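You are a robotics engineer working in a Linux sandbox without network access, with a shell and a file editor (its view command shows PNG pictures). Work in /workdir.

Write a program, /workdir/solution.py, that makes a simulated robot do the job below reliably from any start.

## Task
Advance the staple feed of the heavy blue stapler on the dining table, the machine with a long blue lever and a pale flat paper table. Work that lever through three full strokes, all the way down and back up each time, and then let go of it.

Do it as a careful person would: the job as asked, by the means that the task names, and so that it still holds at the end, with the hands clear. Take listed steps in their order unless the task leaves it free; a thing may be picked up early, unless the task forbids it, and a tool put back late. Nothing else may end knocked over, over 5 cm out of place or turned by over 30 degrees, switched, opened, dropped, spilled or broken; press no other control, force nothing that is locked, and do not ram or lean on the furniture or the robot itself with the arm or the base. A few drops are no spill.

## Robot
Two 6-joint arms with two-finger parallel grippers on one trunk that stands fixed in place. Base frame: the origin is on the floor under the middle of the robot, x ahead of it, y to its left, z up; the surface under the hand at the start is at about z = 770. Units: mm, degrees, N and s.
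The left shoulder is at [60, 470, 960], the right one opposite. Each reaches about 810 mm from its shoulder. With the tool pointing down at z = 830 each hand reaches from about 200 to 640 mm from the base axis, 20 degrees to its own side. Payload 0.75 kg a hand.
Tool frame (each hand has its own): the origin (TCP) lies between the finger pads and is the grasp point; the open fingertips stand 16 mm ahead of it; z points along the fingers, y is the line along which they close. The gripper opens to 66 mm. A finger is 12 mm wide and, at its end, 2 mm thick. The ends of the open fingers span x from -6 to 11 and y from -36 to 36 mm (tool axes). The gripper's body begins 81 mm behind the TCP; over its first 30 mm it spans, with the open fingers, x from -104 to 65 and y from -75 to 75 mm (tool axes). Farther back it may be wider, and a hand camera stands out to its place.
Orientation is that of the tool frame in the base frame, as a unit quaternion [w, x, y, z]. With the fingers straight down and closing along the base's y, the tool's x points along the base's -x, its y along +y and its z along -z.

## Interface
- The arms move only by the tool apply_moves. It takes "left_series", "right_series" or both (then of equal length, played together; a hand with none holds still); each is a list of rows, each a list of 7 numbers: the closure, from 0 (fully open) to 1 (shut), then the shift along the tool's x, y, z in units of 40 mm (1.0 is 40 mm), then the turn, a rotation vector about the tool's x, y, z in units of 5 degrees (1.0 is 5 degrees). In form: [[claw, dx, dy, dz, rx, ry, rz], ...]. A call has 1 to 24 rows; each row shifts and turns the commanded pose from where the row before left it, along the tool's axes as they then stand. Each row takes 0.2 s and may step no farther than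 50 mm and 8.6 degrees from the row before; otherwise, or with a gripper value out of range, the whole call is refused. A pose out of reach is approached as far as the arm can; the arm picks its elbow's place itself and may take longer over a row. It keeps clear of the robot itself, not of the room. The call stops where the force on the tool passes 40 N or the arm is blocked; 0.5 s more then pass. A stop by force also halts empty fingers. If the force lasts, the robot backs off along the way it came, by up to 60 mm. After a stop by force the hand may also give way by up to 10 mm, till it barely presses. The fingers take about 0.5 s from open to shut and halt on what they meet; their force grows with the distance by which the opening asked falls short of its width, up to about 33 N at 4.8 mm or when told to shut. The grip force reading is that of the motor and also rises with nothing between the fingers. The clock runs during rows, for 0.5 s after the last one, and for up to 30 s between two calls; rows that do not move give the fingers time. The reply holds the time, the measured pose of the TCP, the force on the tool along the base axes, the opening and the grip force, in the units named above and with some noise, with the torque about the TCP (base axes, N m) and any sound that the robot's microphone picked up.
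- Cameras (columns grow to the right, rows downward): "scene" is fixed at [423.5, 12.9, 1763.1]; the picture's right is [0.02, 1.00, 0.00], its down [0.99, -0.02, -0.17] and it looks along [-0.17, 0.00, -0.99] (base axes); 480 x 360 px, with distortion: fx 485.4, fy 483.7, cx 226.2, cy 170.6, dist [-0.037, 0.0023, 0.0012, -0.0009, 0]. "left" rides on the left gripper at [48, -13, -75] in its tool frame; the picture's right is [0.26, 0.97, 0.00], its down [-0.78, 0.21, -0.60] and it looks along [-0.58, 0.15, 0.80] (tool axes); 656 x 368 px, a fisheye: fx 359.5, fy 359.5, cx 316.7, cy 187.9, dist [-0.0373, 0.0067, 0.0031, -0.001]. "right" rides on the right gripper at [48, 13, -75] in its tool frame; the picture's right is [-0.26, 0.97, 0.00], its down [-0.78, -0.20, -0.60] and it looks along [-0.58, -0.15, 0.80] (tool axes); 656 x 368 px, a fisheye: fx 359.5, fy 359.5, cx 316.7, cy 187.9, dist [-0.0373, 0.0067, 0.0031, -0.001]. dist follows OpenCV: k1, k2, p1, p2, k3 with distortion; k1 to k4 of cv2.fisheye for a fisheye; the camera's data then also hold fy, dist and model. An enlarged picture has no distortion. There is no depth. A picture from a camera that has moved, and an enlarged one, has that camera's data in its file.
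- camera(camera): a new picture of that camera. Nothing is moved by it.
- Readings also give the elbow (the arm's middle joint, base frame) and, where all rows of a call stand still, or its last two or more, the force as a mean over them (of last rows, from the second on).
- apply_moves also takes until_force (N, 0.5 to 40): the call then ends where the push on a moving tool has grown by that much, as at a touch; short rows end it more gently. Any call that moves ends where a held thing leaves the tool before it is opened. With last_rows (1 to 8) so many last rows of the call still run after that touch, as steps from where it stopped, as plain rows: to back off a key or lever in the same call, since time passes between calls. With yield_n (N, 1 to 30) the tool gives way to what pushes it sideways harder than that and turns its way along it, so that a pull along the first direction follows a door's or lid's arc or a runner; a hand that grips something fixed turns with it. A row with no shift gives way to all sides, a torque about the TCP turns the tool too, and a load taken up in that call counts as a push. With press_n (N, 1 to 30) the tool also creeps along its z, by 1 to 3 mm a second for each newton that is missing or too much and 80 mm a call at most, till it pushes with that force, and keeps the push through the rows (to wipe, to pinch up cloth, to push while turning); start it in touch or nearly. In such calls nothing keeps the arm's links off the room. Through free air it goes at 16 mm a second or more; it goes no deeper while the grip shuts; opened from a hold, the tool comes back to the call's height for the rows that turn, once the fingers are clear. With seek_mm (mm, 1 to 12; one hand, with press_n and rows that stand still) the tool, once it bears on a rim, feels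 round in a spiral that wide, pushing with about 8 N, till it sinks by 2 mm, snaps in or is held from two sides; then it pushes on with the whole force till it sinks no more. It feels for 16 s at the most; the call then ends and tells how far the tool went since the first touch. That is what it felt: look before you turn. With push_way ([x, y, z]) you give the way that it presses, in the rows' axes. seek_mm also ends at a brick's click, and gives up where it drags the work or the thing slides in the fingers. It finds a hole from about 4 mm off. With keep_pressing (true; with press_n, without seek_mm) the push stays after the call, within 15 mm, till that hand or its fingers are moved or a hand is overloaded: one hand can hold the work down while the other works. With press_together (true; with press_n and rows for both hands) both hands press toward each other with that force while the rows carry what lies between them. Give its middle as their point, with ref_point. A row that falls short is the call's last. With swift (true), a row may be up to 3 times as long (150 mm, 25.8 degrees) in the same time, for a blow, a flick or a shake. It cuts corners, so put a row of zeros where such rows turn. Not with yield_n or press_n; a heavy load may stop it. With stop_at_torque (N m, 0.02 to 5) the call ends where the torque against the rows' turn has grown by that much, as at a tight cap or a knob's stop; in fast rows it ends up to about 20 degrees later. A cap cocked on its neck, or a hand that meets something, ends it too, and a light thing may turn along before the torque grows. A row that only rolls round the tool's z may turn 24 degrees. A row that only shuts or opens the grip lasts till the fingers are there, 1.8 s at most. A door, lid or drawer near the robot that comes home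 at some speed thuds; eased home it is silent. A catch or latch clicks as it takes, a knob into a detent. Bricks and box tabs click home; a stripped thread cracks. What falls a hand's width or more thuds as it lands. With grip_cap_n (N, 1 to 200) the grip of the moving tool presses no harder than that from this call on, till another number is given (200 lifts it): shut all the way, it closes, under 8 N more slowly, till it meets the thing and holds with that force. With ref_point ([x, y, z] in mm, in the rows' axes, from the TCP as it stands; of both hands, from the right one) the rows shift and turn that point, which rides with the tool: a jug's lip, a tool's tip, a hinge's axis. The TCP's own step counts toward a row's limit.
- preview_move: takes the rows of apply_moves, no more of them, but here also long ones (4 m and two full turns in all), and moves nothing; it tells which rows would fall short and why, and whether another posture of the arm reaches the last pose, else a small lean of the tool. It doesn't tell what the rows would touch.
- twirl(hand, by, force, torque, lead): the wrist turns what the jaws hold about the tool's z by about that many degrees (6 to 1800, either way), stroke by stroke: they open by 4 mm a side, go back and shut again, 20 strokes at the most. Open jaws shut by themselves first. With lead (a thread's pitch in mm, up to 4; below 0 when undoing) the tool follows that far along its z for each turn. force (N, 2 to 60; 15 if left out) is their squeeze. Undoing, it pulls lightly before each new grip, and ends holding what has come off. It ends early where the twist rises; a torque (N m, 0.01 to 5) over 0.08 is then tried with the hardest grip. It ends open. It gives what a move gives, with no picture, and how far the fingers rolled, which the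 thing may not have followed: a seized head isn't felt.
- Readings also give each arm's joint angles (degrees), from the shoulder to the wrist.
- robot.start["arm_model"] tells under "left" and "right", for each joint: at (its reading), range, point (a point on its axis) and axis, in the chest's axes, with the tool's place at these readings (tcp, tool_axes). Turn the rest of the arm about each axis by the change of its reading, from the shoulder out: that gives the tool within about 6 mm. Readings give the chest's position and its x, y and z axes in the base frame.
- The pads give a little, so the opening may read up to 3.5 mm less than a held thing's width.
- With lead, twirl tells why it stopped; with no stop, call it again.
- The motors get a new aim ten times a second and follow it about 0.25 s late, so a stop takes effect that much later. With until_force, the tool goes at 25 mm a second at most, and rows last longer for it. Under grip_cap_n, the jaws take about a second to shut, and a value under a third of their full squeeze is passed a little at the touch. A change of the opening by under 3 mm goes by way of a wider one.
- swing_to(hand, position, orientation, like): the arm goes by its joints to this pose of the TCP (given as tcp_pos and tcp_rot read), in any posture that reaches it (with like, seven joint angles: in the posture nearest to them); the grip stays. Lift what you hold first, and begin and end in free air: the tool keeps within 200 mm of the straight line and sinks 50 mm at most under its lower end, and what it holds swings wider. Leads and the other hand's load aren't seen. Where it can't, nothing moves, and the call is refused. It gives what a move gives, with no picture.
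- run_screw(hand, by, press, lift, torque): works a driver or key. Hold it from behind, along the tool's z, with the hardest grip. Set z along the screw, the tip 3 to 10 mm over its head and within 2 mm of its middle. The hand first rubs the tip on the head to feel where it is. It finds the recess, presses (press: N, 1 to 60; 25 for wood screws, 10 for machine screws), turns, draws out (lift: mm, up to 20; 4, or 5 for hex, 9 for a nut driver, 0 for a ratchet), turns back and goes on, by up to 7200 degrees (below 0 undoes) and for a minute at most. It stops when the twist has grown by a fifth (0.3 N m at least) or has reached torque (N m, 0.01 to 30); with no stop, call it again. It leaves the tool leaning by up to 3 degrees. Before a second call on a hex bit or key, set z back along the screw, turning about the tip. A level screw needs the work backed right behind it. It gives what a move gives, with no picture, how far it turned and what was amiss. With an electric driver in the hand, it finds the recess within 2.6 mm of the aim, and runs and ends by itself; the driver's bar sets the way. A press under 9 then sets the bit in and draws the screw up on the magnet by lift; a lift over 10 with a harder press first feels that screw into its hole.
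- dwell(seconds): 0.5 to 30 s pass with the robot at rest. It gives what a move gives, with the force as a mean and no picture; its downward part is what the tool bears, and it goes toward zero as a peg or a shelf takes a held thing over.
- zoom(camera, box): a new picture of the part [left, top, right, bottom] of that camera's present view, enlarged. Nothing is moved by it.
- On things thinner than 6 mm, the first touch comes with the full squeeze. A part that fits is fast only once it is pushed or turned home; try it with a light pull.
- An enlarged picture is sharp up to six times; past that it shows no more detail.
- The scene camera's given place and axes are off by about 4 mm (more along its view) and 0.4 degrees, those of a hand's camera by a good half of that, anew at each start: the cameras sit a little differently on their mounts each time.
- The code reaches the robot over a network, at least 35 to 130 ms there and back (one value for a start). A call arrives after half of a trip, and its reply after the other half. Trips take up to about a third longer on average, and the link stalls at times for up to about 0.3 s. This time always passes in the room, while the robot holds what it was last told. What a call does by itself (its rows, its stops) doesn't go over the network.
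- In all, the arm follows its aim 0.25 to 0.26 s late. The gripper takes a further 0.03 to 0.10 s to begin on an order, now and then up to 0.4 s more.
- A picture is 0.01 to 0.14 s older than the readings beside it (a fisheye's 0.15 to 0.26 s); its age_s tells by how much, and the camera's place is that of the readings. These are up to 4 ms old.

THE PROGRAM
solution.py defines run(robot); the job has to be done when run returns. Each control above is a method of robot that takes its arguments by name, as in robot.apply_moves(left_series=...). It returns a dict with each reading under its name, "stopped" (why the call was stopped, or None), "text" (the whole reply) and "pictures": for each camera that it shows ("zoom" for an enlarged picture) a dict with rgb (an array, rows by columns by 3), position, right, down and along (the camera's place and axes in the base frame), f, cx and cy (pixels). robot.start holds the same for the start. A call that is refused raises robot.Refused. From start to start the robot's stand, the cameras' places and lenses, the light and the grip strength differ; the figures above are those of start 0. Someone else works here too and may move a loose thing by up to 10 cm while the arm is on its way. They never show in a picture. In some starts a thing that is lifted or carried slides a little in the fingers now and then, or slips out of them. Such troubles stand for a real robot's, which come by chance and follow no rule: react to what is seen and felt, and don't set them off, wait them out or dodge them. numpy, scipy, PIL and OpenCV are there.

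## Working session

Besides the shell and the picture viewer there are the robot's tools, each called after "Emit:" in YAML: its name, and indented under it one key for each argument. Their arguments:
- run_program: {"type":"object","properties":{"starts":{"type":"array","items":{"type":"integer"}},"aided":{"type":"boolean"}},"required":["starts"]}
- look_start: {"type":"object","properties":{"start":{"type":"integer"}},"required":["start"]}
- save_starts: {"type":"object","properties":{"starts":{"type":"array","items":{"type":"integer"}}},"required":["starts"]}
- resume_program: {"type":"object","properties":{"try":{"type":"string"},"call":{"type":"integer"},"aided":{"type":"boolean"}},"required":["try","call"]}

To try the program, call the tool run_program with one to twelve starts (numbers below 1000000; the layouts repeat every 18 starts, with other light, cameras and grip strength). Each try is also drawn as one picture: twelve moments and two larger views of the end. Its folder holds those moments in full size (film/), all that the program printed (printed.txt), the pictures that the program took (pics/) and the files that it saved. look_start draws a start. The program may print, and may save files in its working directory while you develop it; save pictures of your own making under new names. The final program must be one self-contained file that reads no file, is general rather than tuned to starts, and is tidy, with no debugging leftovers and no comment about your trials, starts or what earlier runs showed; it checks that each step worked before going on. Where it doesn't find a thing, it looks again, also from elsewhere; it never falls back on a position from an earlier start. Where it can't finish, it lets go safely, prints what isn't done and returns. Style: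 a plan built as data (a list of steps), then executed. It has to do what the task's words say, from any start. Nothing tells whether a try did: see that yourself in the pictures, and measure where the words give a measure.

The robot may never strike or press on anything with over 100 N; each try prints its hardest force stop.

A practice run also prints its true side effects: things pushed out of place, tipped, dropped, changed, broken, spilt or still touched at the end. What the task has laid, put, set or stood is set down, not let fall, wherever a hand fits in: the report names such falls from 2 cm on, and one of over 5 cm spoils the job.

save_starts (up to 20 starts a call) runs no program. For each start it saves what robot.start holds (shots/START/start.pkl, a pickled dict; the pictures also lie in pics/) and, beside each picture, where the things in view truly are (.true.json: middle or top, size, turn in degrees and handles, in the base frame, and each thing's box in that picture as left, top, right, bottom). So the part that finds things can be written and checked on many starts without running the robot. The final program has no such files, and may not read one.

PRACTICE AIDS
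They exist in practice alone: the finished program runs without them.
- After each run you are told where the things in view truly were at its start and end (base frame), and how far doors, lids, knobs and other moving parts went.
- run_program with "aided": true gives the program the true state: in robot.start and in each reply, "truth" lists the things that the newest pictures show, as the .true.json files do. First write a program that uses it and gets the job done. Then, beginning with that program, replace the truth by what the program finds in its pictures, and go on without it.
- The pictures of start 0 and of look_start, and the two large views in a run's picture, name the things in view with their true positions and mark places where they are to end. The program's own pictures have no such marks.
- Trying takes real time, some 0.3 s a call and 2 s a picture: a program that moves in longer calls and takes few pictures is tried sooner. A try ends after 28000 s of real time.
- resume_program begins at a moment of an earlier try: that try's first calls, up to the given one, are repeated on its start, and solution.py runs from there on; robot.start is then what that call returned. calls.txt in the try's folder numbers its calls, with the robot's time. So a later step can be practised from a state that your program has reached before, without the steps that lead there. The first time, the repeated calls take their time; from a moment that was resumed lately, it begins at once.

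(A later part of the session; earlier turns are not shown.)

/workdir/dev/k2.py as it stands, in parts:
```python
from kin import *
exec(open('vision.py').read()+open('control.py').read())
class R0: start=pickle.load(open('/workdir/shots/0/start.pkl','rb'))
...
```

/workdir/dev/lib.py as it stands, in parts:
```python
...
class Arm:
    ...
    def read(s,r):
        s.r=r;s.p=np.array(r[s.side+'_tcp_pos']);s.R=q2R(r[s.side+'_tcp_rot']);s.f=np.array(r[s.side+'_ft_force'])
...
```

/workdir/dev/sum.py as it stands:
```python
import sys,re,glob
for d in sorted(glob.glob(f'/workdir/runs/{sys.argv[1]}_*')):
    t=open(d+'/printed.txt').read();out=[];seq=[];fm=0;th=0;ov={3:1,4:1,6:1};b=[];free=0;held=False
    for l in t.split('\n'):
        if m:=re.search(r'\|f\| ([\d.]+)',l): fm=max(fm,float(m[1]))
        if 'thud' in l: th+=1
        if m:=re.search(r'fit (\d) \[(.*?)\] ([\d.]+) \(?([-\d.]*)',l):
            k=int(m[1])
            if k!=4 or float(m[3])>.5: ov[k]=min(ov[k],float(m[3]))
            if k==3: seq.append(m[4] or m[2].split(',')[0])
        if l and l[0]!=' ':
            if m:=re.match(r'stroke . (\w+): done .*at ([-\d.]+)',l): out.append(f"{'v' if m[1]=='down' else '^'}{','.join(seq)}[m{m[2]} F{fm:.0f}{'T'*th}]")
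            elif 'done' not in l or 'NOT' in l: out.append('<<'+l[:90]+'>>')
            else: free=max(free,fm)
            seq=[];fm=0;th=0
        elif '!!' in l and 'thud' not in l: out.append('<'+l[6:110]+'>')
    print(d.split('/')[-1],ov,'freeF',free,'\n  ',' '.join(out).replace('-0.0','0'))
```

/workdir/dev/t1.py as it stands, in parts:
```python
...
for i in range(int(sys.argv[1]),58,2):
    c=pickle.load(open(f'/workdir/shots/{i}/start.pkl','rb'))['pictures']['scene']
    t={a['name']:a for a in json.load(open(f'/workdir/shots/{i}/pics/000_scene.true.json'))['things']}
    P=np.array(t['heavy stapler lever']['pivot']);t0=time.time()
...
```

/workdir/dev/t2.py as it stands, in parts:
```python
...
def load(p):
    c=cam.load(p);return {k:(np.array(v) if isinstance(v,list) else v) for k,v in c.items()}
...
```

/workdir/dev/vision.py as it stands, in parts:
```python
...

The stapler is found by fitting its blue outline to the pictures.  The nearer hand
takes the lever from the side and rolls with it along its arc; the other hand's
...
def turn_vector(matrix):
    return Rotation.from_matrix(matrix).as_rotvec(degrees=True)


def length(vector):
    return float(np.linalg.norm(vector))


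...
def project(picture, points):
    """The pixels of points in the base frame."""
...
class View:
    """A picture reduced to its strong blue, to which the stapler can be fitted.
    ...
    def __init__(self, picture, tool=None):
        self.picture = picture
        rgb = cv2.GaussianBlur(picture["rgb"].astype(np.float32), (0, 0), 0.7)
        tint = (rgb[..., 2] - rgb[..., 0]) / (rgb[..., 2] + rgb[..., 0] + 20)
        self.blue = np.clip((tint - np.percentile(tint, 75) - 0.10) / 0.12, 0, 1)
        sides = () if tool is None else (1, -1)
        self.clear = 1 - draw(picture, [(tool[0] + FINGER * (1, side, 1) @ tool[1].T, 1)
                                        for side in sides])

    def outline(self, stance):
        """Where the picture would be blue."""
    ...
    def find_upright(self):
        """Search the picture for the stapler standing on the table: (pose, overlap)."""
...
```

Emit:
run_program:
  starts: [57,34,18,40,60,61,62,63,64,65,66,67]
  aided: true

```text
start 57: the program ran to its end; ended at 134 s after 89 calls; force stops 0; side effects: none; picture: runs/013_start57/film.png
truly, at the start (base frame, mm): heavy stapler lever middle [433.0, 20.0, 959.0], turned to -0.0 degrees (shut 0.0, open 50.0); bill booklet middle [340.0, 25.0, 791.0], turned -90.0 degrees; heavy stapler middle [378.0, 20.0, 826.0], turned -90.0 degrees; heavy stapler staple magazine middle [523.0, 20.0, 827.0], slid to 0.0 (shut 0.0, open 85.0)
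truly, at the end (base frame, mm): heavy stapler lever middle [433.0, 20.0, 959.0], turned to -0.0 degrees (shut 0.0, open 50.0); heavy stapler staple magazine middle [523.0, 20.0, 827.0], slid to 0.0 (shut 0.0, open 85.0); heavy stapler middle [377.0, 20.0, 826.0], turned -90.0 degrees; bill booklet middle [542.0, -190.0, 771.0], turned 178.0 degrees; bill booklet middle [340.0, 25.0, 791.0], turned -90.0 degrees; small envelope middle [525.0, -395.0, 772.0], turned -92.0 degrees
truly, parts that move: heavy stapler lever turns from 0 (shut) to 50 (open) degrees: -0 at the start, -0 to 50 on the way, -0 at the end; heavy stapler staple magazine slides from 0 (shut) to 85 (open) mm: 0 at the start, 0 to 0 on the way, 0 at the end; two-hole punch lever turns from 0 (shut) to 46 (open) degrees: -0 at the start, -0 to -0 on the way, -0 at the end; heavy stapler plunger slides from -1 (shut) to 14 (open) mm: 13.4 at the start, 0 to 14 on the way, 0 at the end

start 34: the program ran to its end; ended at 124 s after 78 calls; force stops 0; side effects: none; picture: runs/013_start34/film.png
truly, at the start (base frame, mm): heavy stapler lever middle [483.0, -30.0, 959.0], turned to -0.0 degrees (shut 0.0, open 50.0); bill booklet middle [390.0, -25.0, 791.0], turned -90.0 degrees; heavy stapler middle [427.0, -30.0, 826.0], turned -90.0 degrees; heavy stapler staple magazine middle [573.0, -30.0, 827.0], slid to 0.0 (shut 0.0, open 85.0)
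truly, at the end (base frame, mm): heavy stapler lever middle [483.0, -30.0, 959.0], turned to -0.0 degrees (shut 0.0, open 50.0); heavy stapler staple magazine middle [573.0, -30.0, 827.0], slid to 0.0 (shut 0.0, open 85.0); heavy stapler middle [427.0, -30.0, 826.0], turned -90.0 degrees; bill booklet middle [390.0, -25.0, 791.0], turned -90.0 degrees; bill booklet middle [592.0, -240.0, 771.0], turned 178.0 degrees; small envelope middle [575.0, -445.0, 772.0], turned -92.0 degrees
truly, parts that move: heavy stapler lever turns from 0 (shut) to 50 (open) degrees: -0 at the start, -0 to 50 on the way, -0 at the end; heavy stapler staple magazine slides from 0 (shut) to 85 (open) mm: 0 at the start, 0 to 0 on the way, 0 at the end; heavy stapler plunger slides from -1 (shut) to 14 (open) mm: 13.4 at the start, 0 to 14 on the way, 0.1 at the end

start 18: the program ran to its end; ended at 125 s after 90 calls; force stops 0; side effects: none; picture: runs/013_start18/film.png
truly, at the start (base frame, mm): heavy stapler lever middle [433.0, 20.0, 959.0], turned to -0.0 degrees (shut 0.0, open 50.0); bill booklet middle [340.0, 25.0, 791.0], turned -90.0 degrees; heavy stapler middle [378.0, 20.0, 826.0], turned -90.0 degrees; heavy stapler staple magazine middle [523.0, 20.0, 827.0], slid to 0.0 (shut 0.0, open 85.0)
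truly, at the end (base frame, mm): heavy stapler lever middle [433.0, 20.0, 959.0], turned to -0.0 degrees (shut 0.0, open 50.0); heavy stapler staple magazine middle [523.0, 20.0, 827.0], slid to 0.0 (shut 0.0, open 85.0); bill booklet middle [542.0, -190.0, 771.0], turned 178.0 degrees; heavy stapler middle [377.0, 20.0, 826.0], turned -90.0 degrees; bill booklet middle [340.0, 25.0, 791.0], turned -90.0 degrees; small envelope middle [525.0, -395.0, 772.0], turned -92.0 degrees
truly, parts that move: heavy stapler lever turns from 0 (shut) to 50 (open) degrees: -0 at the start, -0 to 50 on the way, -0 at the end; heavy stapler staple magazine slides from 0 (shut) to 85 (open) mm: 0 at the start, 0 to 0 on the way, 0 at the end; two-hole punch lever turns from 0 (shut) to 46 (open) degrees: -0 at the start, -0 to -0 on the way, -0 at the end; heavy stapler plunger slides from -1 (shut) to 14 (open) mm: 13.3 at the start, 0 to 14 on the way, -0 at the end

start 40: the program ran to its end; ended at 128 s after 94 calls; force stops 0; side effects: none; picture: runs/013_start40/film.png
truly, at the start (base frame, mm): heavy stapler lever middle [483.0, 20.0, 959.0], turned to -0.0 degrees (shut 0.0, open 50.0); bill booklet middle [390.0, 25.0, 791.0], turned -90.0 degrees; heavy stapler middle [428.0, 20.0, 826.0], turned -90.0 degrees; heavy stapler staple magazine middle [573.0, 20.0, 827.0], slid to 0.0 (shut 0.0, open 85.0)
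truly, at the end (base frame, mm): heavy stapler lever middle [483.0, 20.0, 959.0], turned to -0.0 degrees (shut 0.0, open 50.0); heavy stapler staple magazine middle [573.0, 20.0, 827.0], slid to 0.0 (shut 0.0, open 85.0); bill booklet middle [592.0, -190.0, 771.0], turned 178.0 degrees; heavy stapler middle [427.0, 20.0, 826.0], turned -90.0 degrees; bill booklet middle [390.0, 25.0, 791.0], turned -90.0 degrees; small envelope middle [575.0, -395.0, 772.0], turned -92.0 degrees
truly, parts that move: heavy stapler lever turns from 0 (shut) to 50 (open) degrees: -0 at the start, -0 to 50 on the way, -0 at the end; heavy stapler staple magazine slides from 0 (shut) to 85 (open) mm: 0 at the start, 0 to 0 on the way, 0 at the end; two-hole punch lever turns from 0 (shut) to 46 (open) degrees: -0 at the start, -0 to -0 on the way, -0 at the end; heavy stapler plunger slides from -1 (shut) to 14 (open) mm: 12.9 at the start, 0 to 14 on the way, 0 at the end

start 60: the program ran to its end; ended at 127 s after 85 calls; force stops 0; side effects: none; picture: runs/013_start60/film.png
truly, at the start (base frame, mm): heavy stapler lever middle [433.0, 20.0, 959.0], turned to -0.0 degrees (shut 0.0, open 50.0); bill booklet middle [340.0, 25.0, 791.0], turned -90.0 degrees; heavy stapler middle [378.0, 20.0, 826.0], turned -90.0 degrees; heavy stapler staple magazine middle [523.0, 20.0, 827.0], slid to 0.0 (shut 0.0, open 85.0)
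truly, at the end (base frame, mm): heavy stapler lever middle [433.0, 20.0, 959.0], turned to -0.0 degrees (shut 0.0, open 50.0); heavy stapler staple magazine middle [523.0, 20.0, 827.0], slid to 0.0 (shut 0.0, open 85.0); bill booklet middle [542.0, -190.0, 771.0], turned 178.0 degrees; heavy stapler middle [377.0, 20.0, 826.0], turned -90.0 degrees; bill booklet middle [340.0, 25.0, 791.0], turned -90.0 degrees; small envelope middle [525.0, -395.0, 772.0], turned -92.0 degrees
truly, parts that move: heavy stapler lever turns from 0 (shut) to 50 (open) degrees: -0 at the start, -0 to 50 on the way, -0 at the end; heavy stapler staple magazine slides from 0 (shut) to 85 (open) mm: 0 at the start, 0 to 0 on the way, 0 at the end; two-hole punch lever turns from 0 (shut) to 46 (open) degrees: -0 at the start, -0 to -0 on the way, -0 at the end; heavy stapler plunger slides from -1 (shut) to 14 (open) mm: 13.3 at the start, 0 to 14 on the way, -0 at the end

start 61: the program ran to its end; ended at 123 s after 88 calls; force stops 0; side effects: none; picture: runs/013_start61/film.png
truly, at the start (base frame, mm): heavy stapler lever middle [483.0, 20.0, 959.0], turned to -0.0 degrees (shut 0.0, open 50.0); bill booklet middle [390.0, 25.0, 791.0], turned -90.0 degrees; heavy stapler middle [428.0, 20.0, 826.0], turned -90.0 degrees; heavy stapler staple magazine middle [573.0, 20.0, 827.0], slid to 0.0 (shut 0.0, open 85.0)
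truly, at the end (base frame, mm): heavy stapler lever middle [483.0, 20.0, 959.0], turned to -0.0 degrees (shut 0.0, open 50.0); heavy stapler staple magazine middle [573.0, 20.0, 827.0], slid to 0.0 (shut 0.0, open 85.0); bill booklet middle [592.0, -190.0, 771.0], turned 178.0 degrees; heavy stapler middle [427.0, 20.0, 826.0], turned -90.0 degrees; bill booklet middle [390.0, 25.0, 791.0], turned -90.0 degrees; small envelope middle [575.0, -395.0, 772.0], turned -92.0 degrees
truly, parts that move: heavy stapler lever turns from 0 (shut) to 50 (open) degrees: -0 at the start, -0 to 50 on the way, -0 at the end; heavy stapler staple magazine slides from 0 (shut) to 85 (open) mm: 0 at the start, 0 to 0 on the way, 0 at the end; two-hole punch lever turns from 0 (shut) to 46 (open) degrees: -0 at the start, -0 to -0 on the way, -0 at the end; heavy stapler plunger slides from -1 (shut) to 14 (open) mm: 13 at the start, -0 to 14 on the way, -0 at the end

start 62: the program ran to its end; ended at 129 s after 89 calls; force stops 0; side effects: none; picture: runs/013_start62/film.png
truly, at the start (base frame, mm): heavy stapler lever middle [483.0, -30.0, 959.0], turned to -0.0 degrees (shut 0.0, open 50.0); bill booklet middle [390.0, -25.0, 791.0], turned -90.0 degrees; heavy stapler middle [428.0, -30.0, 826.0], turned -90.0 degrees; heavy stapler staple magazine middle [573.0, -30.0, 827.0], slid to 0.0 (shut 0.0, open 85.0)
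truly, at the end (base frame, mm): heavy stapler lever middle [483.0, -30.0, 959.0], turned to -0.0 degrees (shut 0.0, open 50.0); heavy stapler staple magazine middle [573.0, -30.0, 827.0], slid to 0.0 (shut 0.0, open 85.0); heavy stapler middle [427.0, -30.0, 826.0], turned -90.0 degrees; bill booklet middle [390.0, -25.0, 791.0], turned -90.0 degrees; bill booklet middle [592.0, -240.0, 771.0], turned 178.0 degrees; small envelope middle [575.0, -445.0, 772.0], turned -92.0 degrees
truly, parts that move: heavy stapler lever turns from 0 (shut) to 50 (open) degrees: -0 at the start, -0 to 50 on the way, -0 at the end; heavy stapler staple magazine slides from 0 (shut) to 85 (open) mm: 0 at the start, 0 to 0 on the way, 0 at the end; heavy stapler plunger slides from -1 (shut) to 14 (open) mm: 13 at the start, -0 to 14 on the way, -0 at the end

start 63: the program ran to its end; ended at 120 s after 91 calls; force stops 0; side effects: none; picture: runs/013_start63/film.png
truly, at the start (base frame, mm): heavy stapler lever middle [433.0, 20.0, 959.0], turned to -0.0 degrees (shut 0.0, open 50.0); bill booklet middle [340.0, 25.0, 791.0], turned -90.0 degrees; heavy stapler middle [378.0, 20.0, 826.0], turned -90.0 degrees; heavy stapler staple magazine middle [523.0, 20.0, 827.0], slid to 0.0 (shut 0.0, open 85.0)
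truly, at the end (base frame, mm): heavy stapler lever middle [433.0, 20.0, 959.0], turned to -0.0 degrees (shut 0.0, open 50.0); heavy stapler staple magazine middle [523.0, 20.0, 827.0], slid to 0.0 (shut 0.0, open 85.0); bill booklet middle [542.0, -190.0, 771.0], turned 178.0 degrees; heavy stapler middle [377.0, 20.0, 826.0], turned -90.0 degrees; bill booklet middle [340.0, 25.0, 791.0], turned -90.0 degrees; small envelope middle [525.0, -395.0, 772.0], turned -92.0 degrees
truly, parts that move: heavy stapler lever turns from 0 (shut) to 50 (open) degrees: -0 at the start, -0 to 50 on the way, -0 at the end; heavy stapler staple magazine slides from 0 (shut) to 85 (open) mm: 0 at the start, 0 to 0 on the way, 0 at the end; two-hole punch lever turns from 0 (shut) to 46 (open) degrees: -0 at the start, -0 to -0 on the way, -0 at the end; heavy stapler plunger slides from -1 (shut) to 14 (open) mm: 12.6 at the start, -0 to 14 on the way, -0 at the end

start 64: the program ran to its end; ended at 140 s after 91 calls; force stops 0; side effects: none; picture: runs/013_start64/film.png
truly, at the start (base frame, mm): heavy stapler lever middle [483.0, 20.0, 959.0], turned to -0.0 degrees (shut 0.0, open 50.0); bill booklet middle [390.0, 25.0, 791.0], turned -90.0 degrees; heavy stapler middle [428.0, 20.0, 826.0], turned -90.0 degrees; heavy stapler staple magazine middle [573.0, 20.0, 827.0], slid to 0.0 (shut 0.0, open 85.0)
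truly, at the end (base frame, mm): heavy stapler lever middle [483.0, 20.0, 959.0], turned to -0.0 degrees (shut 0.0, open 50.0); heavy stapler staple magazine middle [573.0, 20.0, 827.0], slid to 0.0 (shut 0.0, open 85.0); bill booklet middle [592.0, -190.0, 771.0], turned 178.0 degrees; heavy stapler middle [427.0, 20.0, 826.0], turned -90.0 degrees; bill booklet middle [390.0, 25.0, 791.0], turned -90.0 degrees; small envelope middle [575.0, -395.0, 772.0], turned -92.0 degrees
truly, parts that move: heavy stapler lever turns from 0 (shut) to 50 (open) degrees: -0 at the start, -0 to 50 on the way, -0 at the end; heavy stapler staple magazine slides from 0 (shut) to 85 (open) mm: 0 at the start, 0 to 0 on the way, 0 at the end; two-hole punch lever turns from 0 (shut) to 46 (open) degrees: -0 at the start, -0 to -0 on the way, -0 at the end; heavy stapler plunger slides from -1 (shut) to 14 (open) mm: 13 at the start, -0 to 14 on the way, -0 at the end

start 65: the program ran to its end; ended at 122 s after 87 calls; force stops 0; side effects: none; picture: runs/013_start65/film.png
truly, at the start (base frame, mm): heavy stapler lever middle [483.0, -30.0, 959.0], turned to -0.0 degrees (shut 0.0, open 50.0); bill booklet middle [390.0, -25.0, 791.0], turned -90.0 degrees; heavy stapler middle [428.0, -30.0, 826.0], turned -90.0 degrees; heavy stapler staple magazine middle [573.0, -30.0, 827.0], slid to 0.0 (shut 0.0, open 85.0)
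truly, at the end (base frame, mm): heavy stapler lever middle [483.0, -30.0, 959.0], turned to -0.0 degrees (shut 0.0, open 50.0); heavy stapler staple magazine middle [573.0, -30.0, 827.0], slid to 0.0 (shut 0.0, open 85.0); heavy stapler middle [427.0, -30.0, 826.0], turned -90.0 degrees; bill booklet middle [592.0, -240.0, 771.0], turned 178.0 degrees; bill booklet middle [390.0, -25.0, 791.0], turned -90.0 degrees; small envelope middle [575.0, -445.0, 772.0], turned -92.0 degrees
truly, parts that move: heavy stapler lever turns from 0 (shut) to 50 (open) degrees: -0 at the start, -0 to 50 on the way, -0 at the end; heavy stapler staple magazine slides from 0 (shut) to 85 (open) mm: 0 at the start, 0 to 0 on the way, 0 at the end; heavy stapler plunger slides from -1 (shut) to 14 (open) mm: 13.1 at the start, 0 to 14 on the way, -0 at the end

start 66: the program ran to its end; ended at 122 s after 88 calls; force stops 0; side effects: none; picture: runs/013_start66/film.png
truly, at the start (base frame, mm): heavy stapler lever middle [483.0, 20.0, 959.0], turned to -0.0 degrees (shut 0.0, open 50.0); bill booklet middle [390.0, 25.0, 791.0], turned -90.0 degrees; heavy stapler middle [428.0, 20.0, 826.0], turned -90.0 degrees; heavy stapler staple magazine middle [573.0, 20.0, 827.0], slid to 0.0 (shut 0.0, open 85.0)
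truly, at the end (base frame, mm): heavy stapler lever middle [483.0, 20.0, 959.0], turned to -0.0 degrees (shut 0.0, open 50.0); heavy stapler staple magazine middle [573.0, 20.0, 827.0], slid to 0.0 (shut 0.0, open 85.0); bill booklet middle [592.0, -190.0, 771.0], turned 178.0 degrees; heavy stapler middle [427.0, 20.0, 826.0], turned -90.0 degrees; bill booklet middle [390.0, 25.0, 791.0], turned -90.0 degrees; small envelope middle [575.0, -395.0, 772.0], turned -92.0 degrees
truly, parts that move: heavy stapler lever turns from 0 (shut) to 50 (open) degrees: -0 at the start, -0 to 50 on the way, -0 at the end; heavy stapler staple magazine slides from 0 (shut) to 85 (open) mm: 0 at the start, 0 to 0 on the way, 0 at the end; two-hole punch lever turns from 0 (shut) to 46 (open) degrees: -0 at the start, -0 to -0 on the way, -0 at the end; heavy stapler plunger slides from -1 (shut) to 14 (open) mm: 12.8 at the start, -0 to 14 on the way, -0 at the end

start 67: the program ran to its end; ended at 125 s after 87 calls; force stops 0; side effects: none; picture: runs/013_start67/film.png
truly, at the start (base frame, mm): heavy stapler lever middle [483.0, -30.0, 959.0], turned to -0.0 degrees (shut 0.0, open 50.0); bill booklet middle [390.0, -25.0, 791.0], turned -90.0 degrees; heavy stapler middle [427.0, -30.0, 826.0], turned -90.0 degrees; heavy stapler staple magazine middle [573.0, -30.0, 827.0], slid to 0.0 (shut 0.0, open 85.0)
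truly, at the end (base frame, mm): heavy stapler lever middle [483.0, -30.0, 959.0], turned to -0.0 degrees (shut 0.0, open 50.0); heavy stapler staple magazine middle [573.0, -30.0, 827.0], slid to 0.0 (shut 0.0, open 85.0); heavy stapler middle [427.0, -30.0, 826.0], turned -90.0 degrees; bill booklet middle [390.0, -25.0, 791.0], turned -90.0 degrees; bill booklet middle [592.0, -240.0, 771.0], turned 178.0 degrees; small envelope middle [575.0, -445.0, 772.0], turned -92.0 degrees
truly, parts that move: heavy stapler lever turns from 0 (shut) to 50 (open) degrees: -0 at the start, -0 to 50 on the way, -0 at the end; heavy stapler staple magazine slides from 0 (shut) to 85 (open) mm: 0 at the start, 0 to 0 on the way, 0 at the end; heavy stapler plunger slides from -1 (shut) to 14 (open) mm: 12.9 at the start, 0 to 14 on the way, -0 at the end
```

```bash
cd /workdir/dev; python3 sum.py 013
```

```text
013_start18 {3: 0.844, 4: 0.847, 6: 0.857} freeF 18.1 
   v47.6,49.2,50.0,50.0,50.0[m50.1 F26] ^0.6,0[m0.1 F21] v47.4,49.4,50.0,50.0,50.0[m50.0 F26T] ^0[m0.0 F18] v47.5,49.4,50.0,50.0,50.0[m50.0 F26] ^0[m0.0 F21]
013_start34 {3: 0.822, 4: 0.68, 6: 0.811} freeF 18.3 
   v47.9,50.0,50.0,50.0[m49.2 F24T] ^0.0[m-0.2 F12] v48.2,50.0,50.0,50.0[m49.2 F25T] ^0[m-0.3 F13] v48.3,50.0,50.0,50.0[m49.0 F24T] ^0.4[m0.3 F13]
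013_start40 {3: 0.832, 4: 0.786, 6: 0.848} freeF 19.8 
   v46.0,47.8,50.0,50.0,50.0[m49.5 F24T] ^0.2,0[m0.3 F24] v45.7,48.0,50.0,50.0,50.0[m49.4 F26T] ^0[m0.3 F17] v45.7,48.1,50.0,50.0,50.0[m49.6 F24T] ^0.1,0[m0.2 F24]
013_start57 {3: 0.783, 4: 0.53, 6: 0.785} freeF 18.1 
   v48.0,50.0,50.0,50.0[m49.5 F26T] ^0.9,0[m0.3 F10] v48.2,50.0,50.0,50.0[m49.4 F26T] ^0.2,0[m0.1 F10] v48.3,50.0,50.0,50.0[m49.4 F26T] ^0,0[m0.2 F23]
013_start60 {3: 0.826, 4: 0.687, 6: 0.83} freeF 17.0 
   v47.6,48.1,50.0,50.0,50.0[m49.6 F32T] ^0.1[m0.2 F15] v47.9,50.0,50.0,50.0[m49.5 F26T] ^0[m0 F19] v48.0,49.8,50.0,50.0,50.0[m49.5 F27T] ^0[m0.0 F19]
013_start61 {3: 0.808, 4: 0.791, 6: 0.809} freeF 19.6 
   v46.5,48.3,50.0,50.0,50.0[m49.0 F24T] ^0[m0 F24] v46.2,48.1,50.0,50.0,50.0[m49.0 F28T] ^0[m-0.1 F23] v45.4,47.5,50.0,50.0,50.0[m49.2 F23] ^0[m0.2 F18]
013_start62 {3: 0.824, 4: 0.689, 6: 0.804} freeF 17.4 
   v46.3,47.6,50.0,50.0,50.0[m49.8 F25] ^0[m-0.1 F16] v46.6,48.8,50.0,50.0,50.0[m49.7 F24T] ^0[m0.1 F12] v47.1,49.5,50.0,50.0,50.0[m49.7 F22T] ^0[m0.0 F19]
013_start63 {3: 0.822, 4: 0.821, 6: 0.824} freeF 17.2 
   v45.2,46.0,48.6,50.0,50.0,50.0[m49.4 F29T] ^0[m0.0 F19] v45.8,47.8,50.0,50.0,50.0[m49.5 F30T] ^0[m0.1 F25] v45.9,48.1,50.0,50.0,50.0[m49.4 F30T] ^0[m0 F29]
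013_start64 {3: 0.816, 4: 0.783, 6: 0.811} freeF 18.8 
   v46.6,47.7,48.9,50.0,50.0,50.0[m49.3 F30T] ^0[m-0.1 F18] v47.2,49.5,50.0,50.0,50.0[m49.2 F26T] ^0[m-0.1 F21] v46.9,49.3,50.0,50.0,50.0[m49.2 F26T] ^0[m0.0 F22]
013_start65 {3: 0.848, 4: 0.847, 6: 0.872} freeF 19.1 
   v46.7,48.7,50.0,50.0,50.0[m49.3 F25T] ^0[m-0.1 F15] v47.5,49.6,50.0,50.0,50.0[m49.2 F28] ^0[m-0.2 F20] v47.6,49.5,50.0,50.0,50.0[m49.2 F25] ^0[m-0.1 F22]
013_start66 {3: 0.835, 4: 0.872, 6: 0.847} freeF 19.5 
   v45.8,48.0,50.0,50.0,50.0[m49.6 F29T] ^0[m-0.1 F20] v46.2,48.1,50.0,50.0,50.0[m49.6 F28T] ^0[m0.0 F18] v46.0,48.1,50.0,50.0,50.0[m49.6 F28T] ^0[m0.1 F25]
013_start67 {3: 0.839, 4: 0.789, 6: 0.839} freeF 19.5 
   v46.1,47.0,49.7,50.0,50.0[m49.1 F29T] ^0[m0.2 F13] v47.0,49.0,50.0,50.0,50.0[m49.2 F26T] ^0[m0.2 F21] v47.2,49.5,50.0,50.0,50.0[m49.2 F22T] ^0[m0.2 F20]
```

View /workdir/runs/013_start64/film.png

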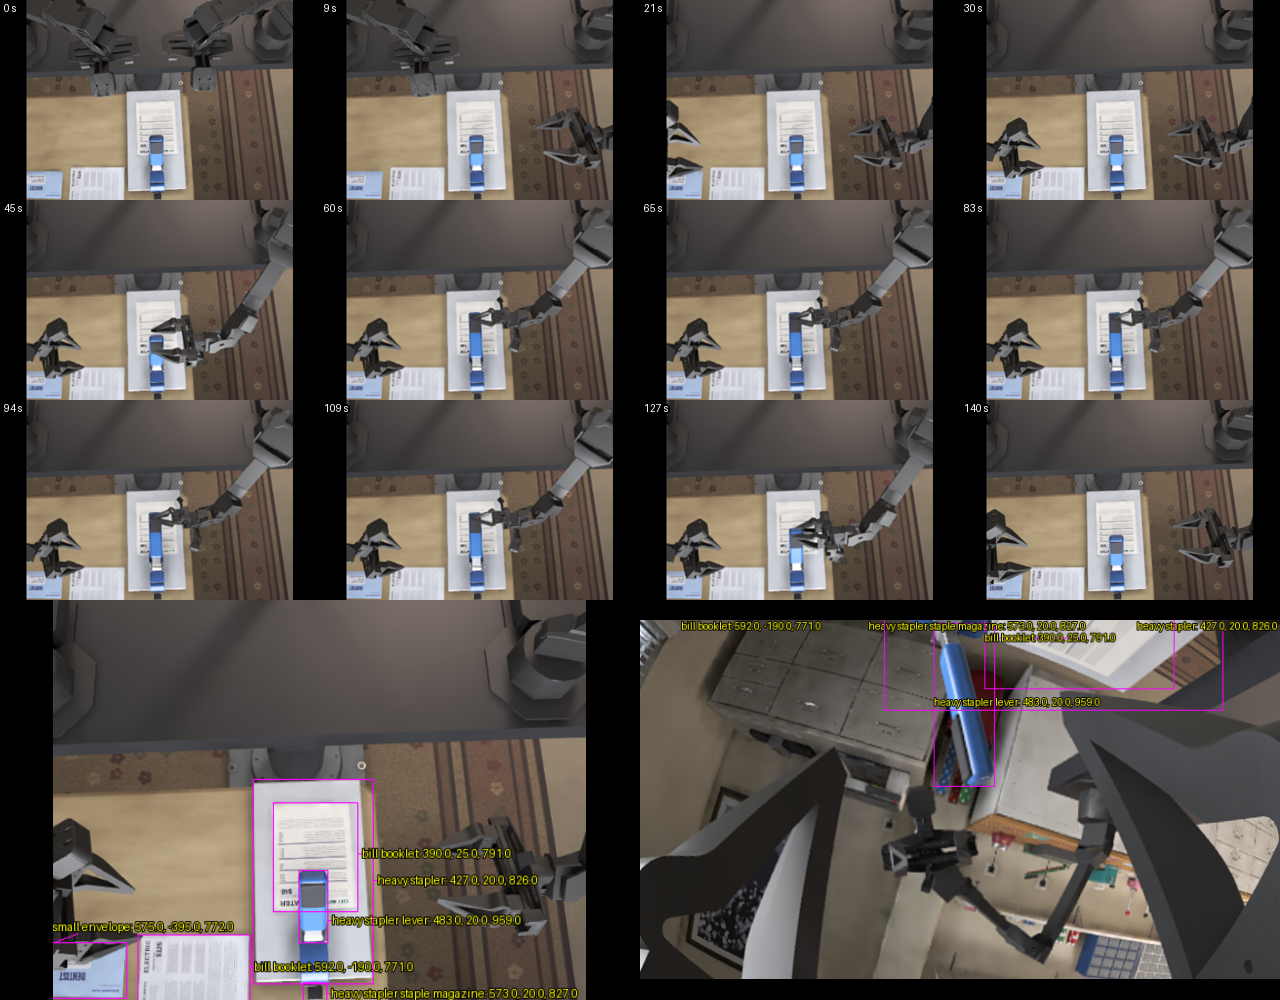

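```bash
cd /workdir; ls runs | head -40 | tr '\n' ' '; ls runs/013_start57 runs/001_* | head -30; grep -rh "plunger" runs/00[1-4]_*/*.txt | cut -c1-300 | head -5; for s in 57 34 60 62; do echo $s; grep "fit 4" runs/013_start$s/printed.txt | cut -c1-70; done; ls runs/013_start57/pics | grep scene
```

```text
002_start7 003_start7 004_start7 005_start7 008_start0 008_start2 008_start7 009_start7 010_start2 010_start7 011_start2 012_start0 012_start15 012_start2 012_start37 012_start7 012_start9 013_start18 013_start34 013_start40 013_start57 013_start60 013_start61 013_start62 013_start63 013_start64 013_start65 013_start66 013_start67 runs/013_start57:
calls.txt
film
film.png
pics
printed.txt
solution.py
57
   fit 4 [469.2, 20.01, 870.03, 0.23] 0.647 (-0.0, [476.0, 20.0, 871.0
   fit 4 [427.02, 21.41, 870.99, -184.13] 0.439 (-0.0, [476.0, 20.0, 8
   fit 4 [469.31, 20.16, 870.22, 0.05] 0.649 (-0.0, [476.0, 20.0, 871.
   fit 4 [533.9, 18.13, 870.94, 0.34] 0.53 (-0.0, [476.0, 20.0, 871.0]
   fit 4 [469.42, 20.37, 870.74, 0.25] 0.661 (-0.0, [476.0, 20.0, 871.
   fit 4 [426.86, 21.61, 872.62, 175.76] 0.454 (-0.0, [476.0, 20.0, 87
   fit 4 [468.81, 20.71, 870.79, 0.14] 0.661 (-0.0, [476.0, 20.0, 871.
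   fit 4 [533.93, 18.21, 871.1, 0.22] 0.534 (-0.0, [476.0, 20.0, 871.0
   fit 4 [469.11, 20.16, 870.16, 0.01] 0.66 (-0.0, [476.0, 20.0, 871.0
   fit 4 [426.29, 21.55, 871.48, 175.87] 0.451 (-0.0, [476.0, 20.0, 87
   fit 4 [468.91, 20.21, 869.81, -0.15] 0.66 (-0.0, [476.0, 20.0, 871.
   fit 4 [534.25, 18.89, 870.88, 0.45] 0.532 (-0.0, [476.0, 20.0, 871.
34
   fit 4 [525.92, -30.1, 870.68, -0.41] 0.686 (-0.0, [526.0, -30.0, 87
   fit 4 [525.51, -29.69, 870.32, -0.4] 0.68 (-0.0, [526.0, -30.0, 871
   fit 4 [605.97, -425.2, 871.05, -91.74] 0.326 (-0.0, [526.0, -30.0, 
   fit 4 [525.01, -29.06, 870.44, 0.13] 0.688 (-0.0, [526.0, -30.0, 87
   fit 4 [525.93, -30.11, 870.53, -0.33] 0.695 (-0.0, [526.0, -30.0, 8
   fit 4 [606.41, -426.93, 871.37, -95.33] 0.332 (-0.0, [526.0, -30.0,
   fit 4 [525.44, -29.75, 870.2, -0.39] 0.689 (-0.0, [526.0, -30.0, 87
   fit 4 [525.51, -29.94, 871.0, -0.48] 0.688 (-0.0, [526.0, -30.0, 87
   fit 4 [606.35, -424.97, 870.83, -90.42] 0.332 (-0.0, [526.0, -30.0,
60
   fit 4 [436.27, 20.35, 871.52, -177.98] 0.376 (-0.0, [476.0, 20.0, 8
   fit 4 [475.2, 20.67, 870.95, -0.54] 0.687 (-0.0, [476.0, 20.0, 871.
   fit 4 [436.71, 20.55, 870.99, -178.05] 0.383 (-0.0, [476.0, 20.0, 8
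   fit 4 [474.93, 20.53, 870.88, -0.71] 0.707 (-0.0, [476.0, 20.0, 871
   fit 4 [437.26, 20.45, 871.26, -178.07] 0.379 (-0.0, [476.0, 20.0, 8
   fit 4 [474.93, 20.65, 870.95, -0.51] 0.706 (-0.0, [476.0, 20.0, 871
62
   fit 4 [527.99, -38.8, 870.98, -0.02] 0.692 (-0.0, [526.0, -30.0, 87
   fit 4 [528.89, -39.14, 870.47, -0.15] 0.69 (-0.0, [526.0, -30.0, 87
   fit 4 [681.42, -471.34, 871.0, -84.71] 0.0 (-0.0, [526.0, -30.0, 87
   fit 4 [527.83, -39.17, 870.86, -0.22] 0.693 (-0.0, [526.0, -30.0, 8
   fit 4 [528.07, -38.63, 871.14, -0.06] 0.693 (-0.0, [526.0, -30.0, 8
   fit 4 [666.42, -477.73, 870.99, -97.76] 0.0 (-0.0, [526.0, -30.0, 8
   fit 4 [528.29, -38.91, 871.08, 0.01] 0.689 (-0.0, [526.0, -30.0, 87
   fit 4 [528.13, -38.96, 870.44, 0.19] 0.69 (-0.0, [526.0, -30.0, 871
   fit 4 [678.33, -450.69, 871.0, -91.4] 0.0 (-0.0, [526.0, -30.0, 871
000_scene.json
000_scene.png
001_scene.json
001_scene.png
005_scene.json
005_scene.png
017_scene.json
017_scene.pngls: cannot access 'runs/001_*': No such file or directory
```

```bash
cd /workdir/dev; cat > t8.py <<'E'
from vision import *
import pickle,json,sys
rows=[]
for i in map(int,sys.argv[1:]):
    c=pickle.load(open(f'/workdir/shots/{i}/start.pkl','rb'))['pictures']['scene']
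    t={a['name']:a for a in json.load(open(f'/workdir/shots/{i}/pics/000_scene.true.json'))['things']}
    P=np.array(t['heavy stapler lever']['pivot'])
    v=View(c);pose,ov=v.find_upright()
    u,w=project(c,P[None])[0].astype(int)
    sl=np.s_[w-70:w+55,u-30:u+30]
    g=lambda a:np.repeat((a*255).astype(np.uint8)[...,None],3,2)
    ims=[c['rgb'],g(v.blue),g(v.outline((pose,0)))]
    rows.append(cv2.resize(np.hstack([cv2.copyMakeBorder(a,0,80,0,0,0)[sl] for a in ims]),None,fx=2.4,fy=2.4,interpolation=cv2.INTER_CUBIC))
while len(rows)%3: rows.append(rows[0]*0)
cv2.imwrite('/workdir/pics/glare.png',np.vstack([np.hstack(rows[k:k+3]) for k in range(0,len(rows),3)])[...,::-1])
E
python3 t8.py 57 37 34 9 15 7
```

```text
(no output)
```

View /workdir/pics/glare.png

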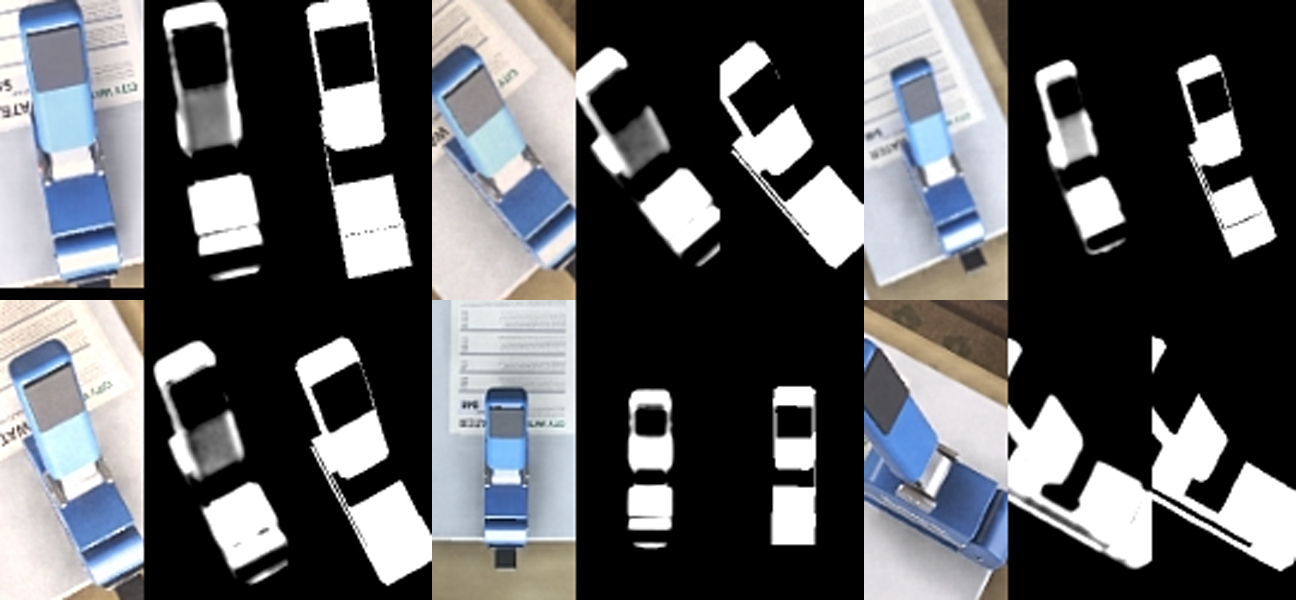

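Emit:
save_starts:
  starts: [200,201,202,203,204,205,206,207,208,209,210,211,212,213,214,215,216,217,218,219]

```text
shots/200: start.pkl, pics/000_scene.true.json, pics/000_right.true.json, pics/000_left.true.json
shots/201: start.pkl, pics/000_scene.true.json, pics/000_right.true.json, pics/000_left.true.json
shots/202: start.pkl, pics/000_scene.true.json, pics/000_right.true.json, pics/000_left.true.json
shots/203: start.pkl, pics/000_scene.true.json, pics/000_right.true.json, pics/000_left.true.json
shots/204: start.pkl, pics/000_scene.true.json, pics/000_right.true.json, pics/000_left.true.json
shots/205: start.pkl, pics/000_scene.true.json, pics/000_right.true.json, pics/000_left.true.json
shots/206: start.pkl, pics/000_scene.true.json, pics/000_right.true.json, pics/000_left.true.json
shots/207: start.pkl, pics/000_scene.true.json, pics/000_right.true.json, pics/000_left.true.json
shots/208: start.pkl, pics/000_scene.true.json, pics/000_right.true.json, pics/000_left.true.json
shots/209: start.pkl, pics/000_scene.true.json, pics/000_right.true.json, pics/000_left.true.json
shots/210: start.pkl, pics/000_scene.true.json, pics/000_right.true.json, pics/000_left.true.json
shots/211: start.pkl, pics/000_scene.true.json, pics/000_right.true.json, pics/000_left.true.json
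shots/212: start.pkl, pics/000_scene.true.json, pics/000_right.true.json, pics/000_left.true.json
shots/213: start.pkl, pics/000_scene.true.json, pics/000_right.true.json, pics/000_left.true.json
shots/214: start.pkl, pics/000_scene.true.json, pics/000_right.true.json, pics/000_left.true.json
shots/215: start.pkl, pics/000_scene.true.json, pics/000_right.true.json, pics/000_left.true.json
shots/216: start.pkl, pics/000_scene.true.json, pics/000_right.true.json, pics/000_left.true.json
shots/217: start.pkl, pics/000_scene.true.json, pics/000_right.true.json, pics/000_left.true.json
shots/218: start.pkl, pics/000_scene.true.json, pics/000_right.true.json, pics/000_left.true.json
shots/219: start.pkl, pics/000_scene.true.json, pics/000_right.true.json, pics/000_left.true.json
```

Emit:
save_starts:
  starts: [220,221,222,223,224,225,226,227,228,229,230,231,232,233,234,235,236,237,238,239]

```text
shots/220: start.pkl, pics/000_scene.true.json, pics/000_right.true.json, pics/000_left.true.json
shots/221: start.pkl, pics/000_scene.true.json, pics/000_right.true.json, pics/000_left.true.json
shots/222: start.pkl, pics/000_scene.true.json, pics/000_right.true.json, pics/000_left.true.json
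shots/223: start.pkl, pics/000_scene.true.json, pics/000_right.true.json, pics/000_left.true.json
shots/224: start.pkl, pics/000_scene.true.json, pics/000_right.true.json, pics/000_left.true.json
shots/225: start.pkl, pics/000_scene.true.json, pics/000_right.true.json, pics/000_left.true.json
shots/226: start.pkl, pics/000_scene.true.json, pics/000_right.true.json, pics/000_left.true.json
shots/227: start.pkl, pics/000_scene.true.json, pics/000_right.true.json, pics/000_left.true.json
shots/228: start.pkl, pics/000_scene.true.json, pics/000_right.true.json, pics/000_left.true.json
shots/229: start.pkl, pics/000_scene.true.json, pics/000_right.true.json, pics/000_left.true.json
shots/230: start.pkl, pics/000_scene.true.json, pics/000_right.true.json, pics/000_left.true.json
shots/231: start.pkl, pics/000_scene.true.json, pics/000_right.true.json, pics/000_left.true.json
shots/232: start.pkl, pics/000_scene.true.json, pics/000_right.true.json, pics/000_left.true.json
shots/233: start.pkl, pics/000_scene.true.json, pics/000_right.true.json, pics/000_left.true.json
shots/234: start.pkl, pics/000_scene.true.json, pics/000_right.true.json, pics/000_left.true.json
shots/235: start.pkl, pics/000_scene.true.json, pics/000_right.true.json, pics/000_left.true.json
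shots/236: start.pkl, pics/000_scene.true.json, pics/000_right.true.json, pics/000_left.true.json
shots/237: start.pkl, pics/000_scene.true.json, pics/000_right.true.json, pics/000_left.true.json
shots/238: start.pkl, pics/000_scene.true.json, pics/000_right.true.json, pics/000_left.true.json
shots/239: start.pkl, pics/000_scene.true.json, pics/000_right.true.json, pics/000_left.true.json
```

Emit:
save_starts:
  starts: [240,241,242,243,244,245,246,247,248,249,250,251,252,253,254,255,256,257,258,259]

```text
shots/240: start.pkl, pics/000_scene.true.json, pics/000_right.true.json, pics/000_left.true.json
shots/241: start.pkl, pics/000_scene.true.json, pics/000_right.true.json, pics/000_left.true.json
shots/242: start.pkl, pics/000_scene.true.json, pics/000_right.true.json, pics/000_left.true.json
shots/243: start.pkl, pics/000_scene.true.json, pics/000_right.true.json, pics/000_left.true.json
shots/244: start.pkl, pics/000_scene.true.json, pics/000_right.true.json, pics/000_left.true.json
shots/245: start.pkl, pics/000_scene.true.json, pics/000_right.true.json, pics/000_left.true.json
shots/246: start.pkl, pics/000_scene.true.json, pics/000_right.true.json, pics/000_left.true.json
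shots/247: start.pkl, pics/000_scene.true.json, pics/000_right.true.json, pics/000_left.true.json
shots/248: start.pkl, pics/000_scene.true.json, pics/000_right.true.json, pics/000_left.true.json
shots/249: start.pkl, pics/000_scene.true.json, pics/000_right.true.json, pics/000_left.true.json
shots/250: start.pkl, pics/000_scene.true.json, pics/000_right.true.json, pics/000_left.true.json
shots/251: start.pkl, pics/000_scene.true.json, pics/000_right.true.json, pics/000_left.true.json
shots/252: start.pkl, pics/000_scene.true.json, pics/000_right.true.json, pics/000_left.true.json
shots/253: start.pkl, pics/000_scene.true.json, pics/000_right.true.json, pics/000_left.true.json
shots/254: start.pkl, pics/000_scene.true.json, pics/000_right.true.json, pics/000_left.true.json
shots/255: start.pkl, pics/000_scene.true.json, pics/000_right.true.json, pics/000_left.true.json
shots/256: start.pkl, pics/000_scene.true.json, pics/000_right.true.json, pics/000_left.true.json
shots/257: start.pkl, pics/000_scene.true.json, pics/000_right.true.json, pics/000_left.true.json
shots/258: start.pkl, pics/000_scene.true.json, pics/000_right.true.json, pics/000_left.true.json
shots/259: start.pkl, pics/000_scene.true.json, pics/000_right.true.json, pics/000_left.true.json
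```

```bash
cd /workdir/dev; nproc; cat > t9.py <<'E'
import pickle,json,time,sys,os,importlib
import numpy as np,cv2
from multiprocessing import Pool
cv2.setNumThreads(1)
src=open('vision.py').read()
cap=sys.argv[1]
if cap!='0': src=src.replace("(rgb[..., 2] + rgb[..., 0] + 20)",f"np.minimum(rgb[..., 2] + rgb[..., 0] + 20, {cap})")
exec(src)
log=[]
_fit=View.fit
def f(s,*a,**k):
    v,o=_fit(s,*a,**k);log.append((v,o));return v,o
View.fit=f
def one(i):
    c=pickle.load(open(f'/workdir/shots/{i}/start.pkl','rb'))['pictures']['scene']
    t={a['name']:a for a in json.load(open(f'/workdir/shots/{i}/pics/000_scene.true.json'))['things']}
    P=np.array(t['heavy stapler lever']['pivot']);log.clear()
    pose,ov=View(c).find_upright()
    wrong=max([o for v,o in log if length(v[:3]-P)>18 or abs(v[3])>5]+[0])
    return i,length(pose[0]-P),abs(turn_vector(pose[1])[2]),ov,wrong
ids=sorted(int(x) for x in os.listdir('/workdir/shots'))
R=np.array(Pool(2).map(one,ids));np.set_printoptions(precision=2,suppress=True)
print(cap,len(R),'max err',R[:,1].max(),'mean',R[:,1].mean(),'yaw',R[:,2].max(),R[:,2].mean(),'mean ov',R[:,3].mean())
print(R[np.argsort(R[:,3])[:6]]);print(R[np.argsort(-R[:,4])[:3]])
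E
export OMP_NUM_THREADS=1 OPENBLAS_NUM_THREADS=1; time python3 t9.py 0; time python3 t9.py 280
```

```text
2
0 118 max err 13.286430602024796 mean 5.521966743681592 yaw 1.4100794185816494 0.4113424006954352 mean ov 0.8185002354242034
[[ 57.     7.34   0.07   0.65   0.54]
 [ 37.     2.17   0.88   0.65   0.  ]
 [ 34.     1.14   0.27   0.69   0.33]
 [  9.     5.56   0.97   0.69   0.42]
 [251.     1.17   0.14   0.71   0.52]
 [204.     3.22   0.58   0.71   0.37]]
[[ 25.     3.39   0.6    0.78   0.58]
 [214.     4.21   0.28   0.8    0.55]
 [ 56.     4.89   0.09   0.78   0.54]]
280 118 max err 369.14659278785126 mean 8.625746521053012 yaw 173.18869497664693 1.898619095699985 mean ov 0.840352415028265
[[  5.     7.28   0.12   0.69   0.6 ]
 [ 15.     2.81   0.53   0.74   0.49]
 [ 34.     0.54   0.23   0.75   0.56]
 [217.     4.57   0.61   0.76   0.  ]
 [ 37.     2.37   1.     0.77   0.  ]
 [ 35.   369.15 173.19   0.77   0.77]]
[[ 35.   369.15 173.19   0.77   0.77]
 [ 45.     4.49   0.01   0.85   0.66]
 [ 30.     8.64   0.11   0.82   0.66]]
real	1m29.116s
user	2m52.995s
sys	0m0.510s

real	2m10.081s
user	3m53.042s
sys	0m0.553s
```

```bash
cd /workdir/dev; export OMP_NUM_THREADS=1 OPENBLAS_NUM_THREADS=1; sed 's/if length(v\[:3\]-P)>18 or abs(v\[3\])>5/if length(v[:3]-P)>150/; s/\[:3\]\])$/[:6]])/' t9.py > t10.py; python3 t10.py 0 | tail -7
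cat > t11.py <<'E'
from vision import *
import pickle,json,os
from multiprocessing import Pool
cv2.setNumThreads(1)
def one(i):
    s=pickle.load(open(f'/workdir/shots/{i}/start.pkl','rb'))
    t={a['name']:a for a in json.load(open(f'/workdir/shots/{i}/pics/000_scene.true.json'))['things']}
    P=np.array(t['heavy stapler lever']['pivot']);o=[str(i)]
    for n in('left','right'):
        w,x,y,z=s[n+'_tcp_rot']
        pose,ov=View(s['pictures'][n],(np.array(s[n+'_tcp_pos']),Rotation.from_quat([x,y,z,w]).as_matrix())).find_upright()
        o.append(f"{n[0]} {np.round(pose[0]-P)} {turn_vector(pose[1])[2]:.0f} {ov:.2f}" if pose else n[0]+' none')
    return ' '.join(o)
print('\n'.join(Pool(2).map(one,range(200,218))))
E
python3 t11.py
```

```text
 [204.     3.22   0.58   0.71   0.  ]]
[[  5.     6.56   0.28   0.74   0.47]
 [ 40.    10.71   0.27   0.79   0.46]
 [ 35.     3.31   0.48   0.76   0.45]
 [254.     5.94   0.79   0.83   0.42]
 [ 27.     6.53   0.19   0.83   0.41]
 [236.    10.02   0.79   0.82   0.4 ]]
200 l [-213.  712.   -1.] 81 0.16 r [-74.  26.  -0.] -1 0.71
201 l [ 8. -7. -0.] -3 0.66 r [-32.  -0.   1.] 1 0.41
202 l [ 24. -26.   0.] -4 0.58 r [ 21. -21.   0.] 0 0.59
203 l [16. 22. -0.] 5 0.62 r [-12.  -9.  -1.] 1 0.75
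204 l [18. 11. -2.] 3 0.74 r [-13. -17.  -0.] 5 0.63
205 l [-245.  694.   -0.] 88 0.09 r [ -1. -10.  -0.] 14 0.47
206 l [-176.  760.   -0.] 80 0.22 r [ 437. -533.    0.] -5 0.53
207 l [ 6. -4.  1.] -2 0.55 r none
208 l [10. 11. -1.] 1 0.63 r [  6. -31.  -2.] -5 0.75
209 l [-239.  711.   -1.] 85 0.12 r [  7. -20.  -4.] -3 0.71
210 l [ -1. -50.  -0.] 94 0.71 r none
211 l [  6. -11.   0.] -3 0.45 r none
212 l [-118.  833.    1.] 78 0.35 r none
213 l [19. 26.  0.] -7 0.47 r [-72.  30.   0.] -7 0.71
214 l [-200.  742.    0.] 82 0.14 r [ 7.  7. -3.] 5 0.70
215 l [-166.  762.    0.] 78 0.20 r [30.  6. -1.] 2 0.56
216 l [-186.  693.   -2.] 84 0.15 r none
217 l [-29.  -4.   0.] -11 0.79 r [ -4. -19.  -0.] -4 0.73
```

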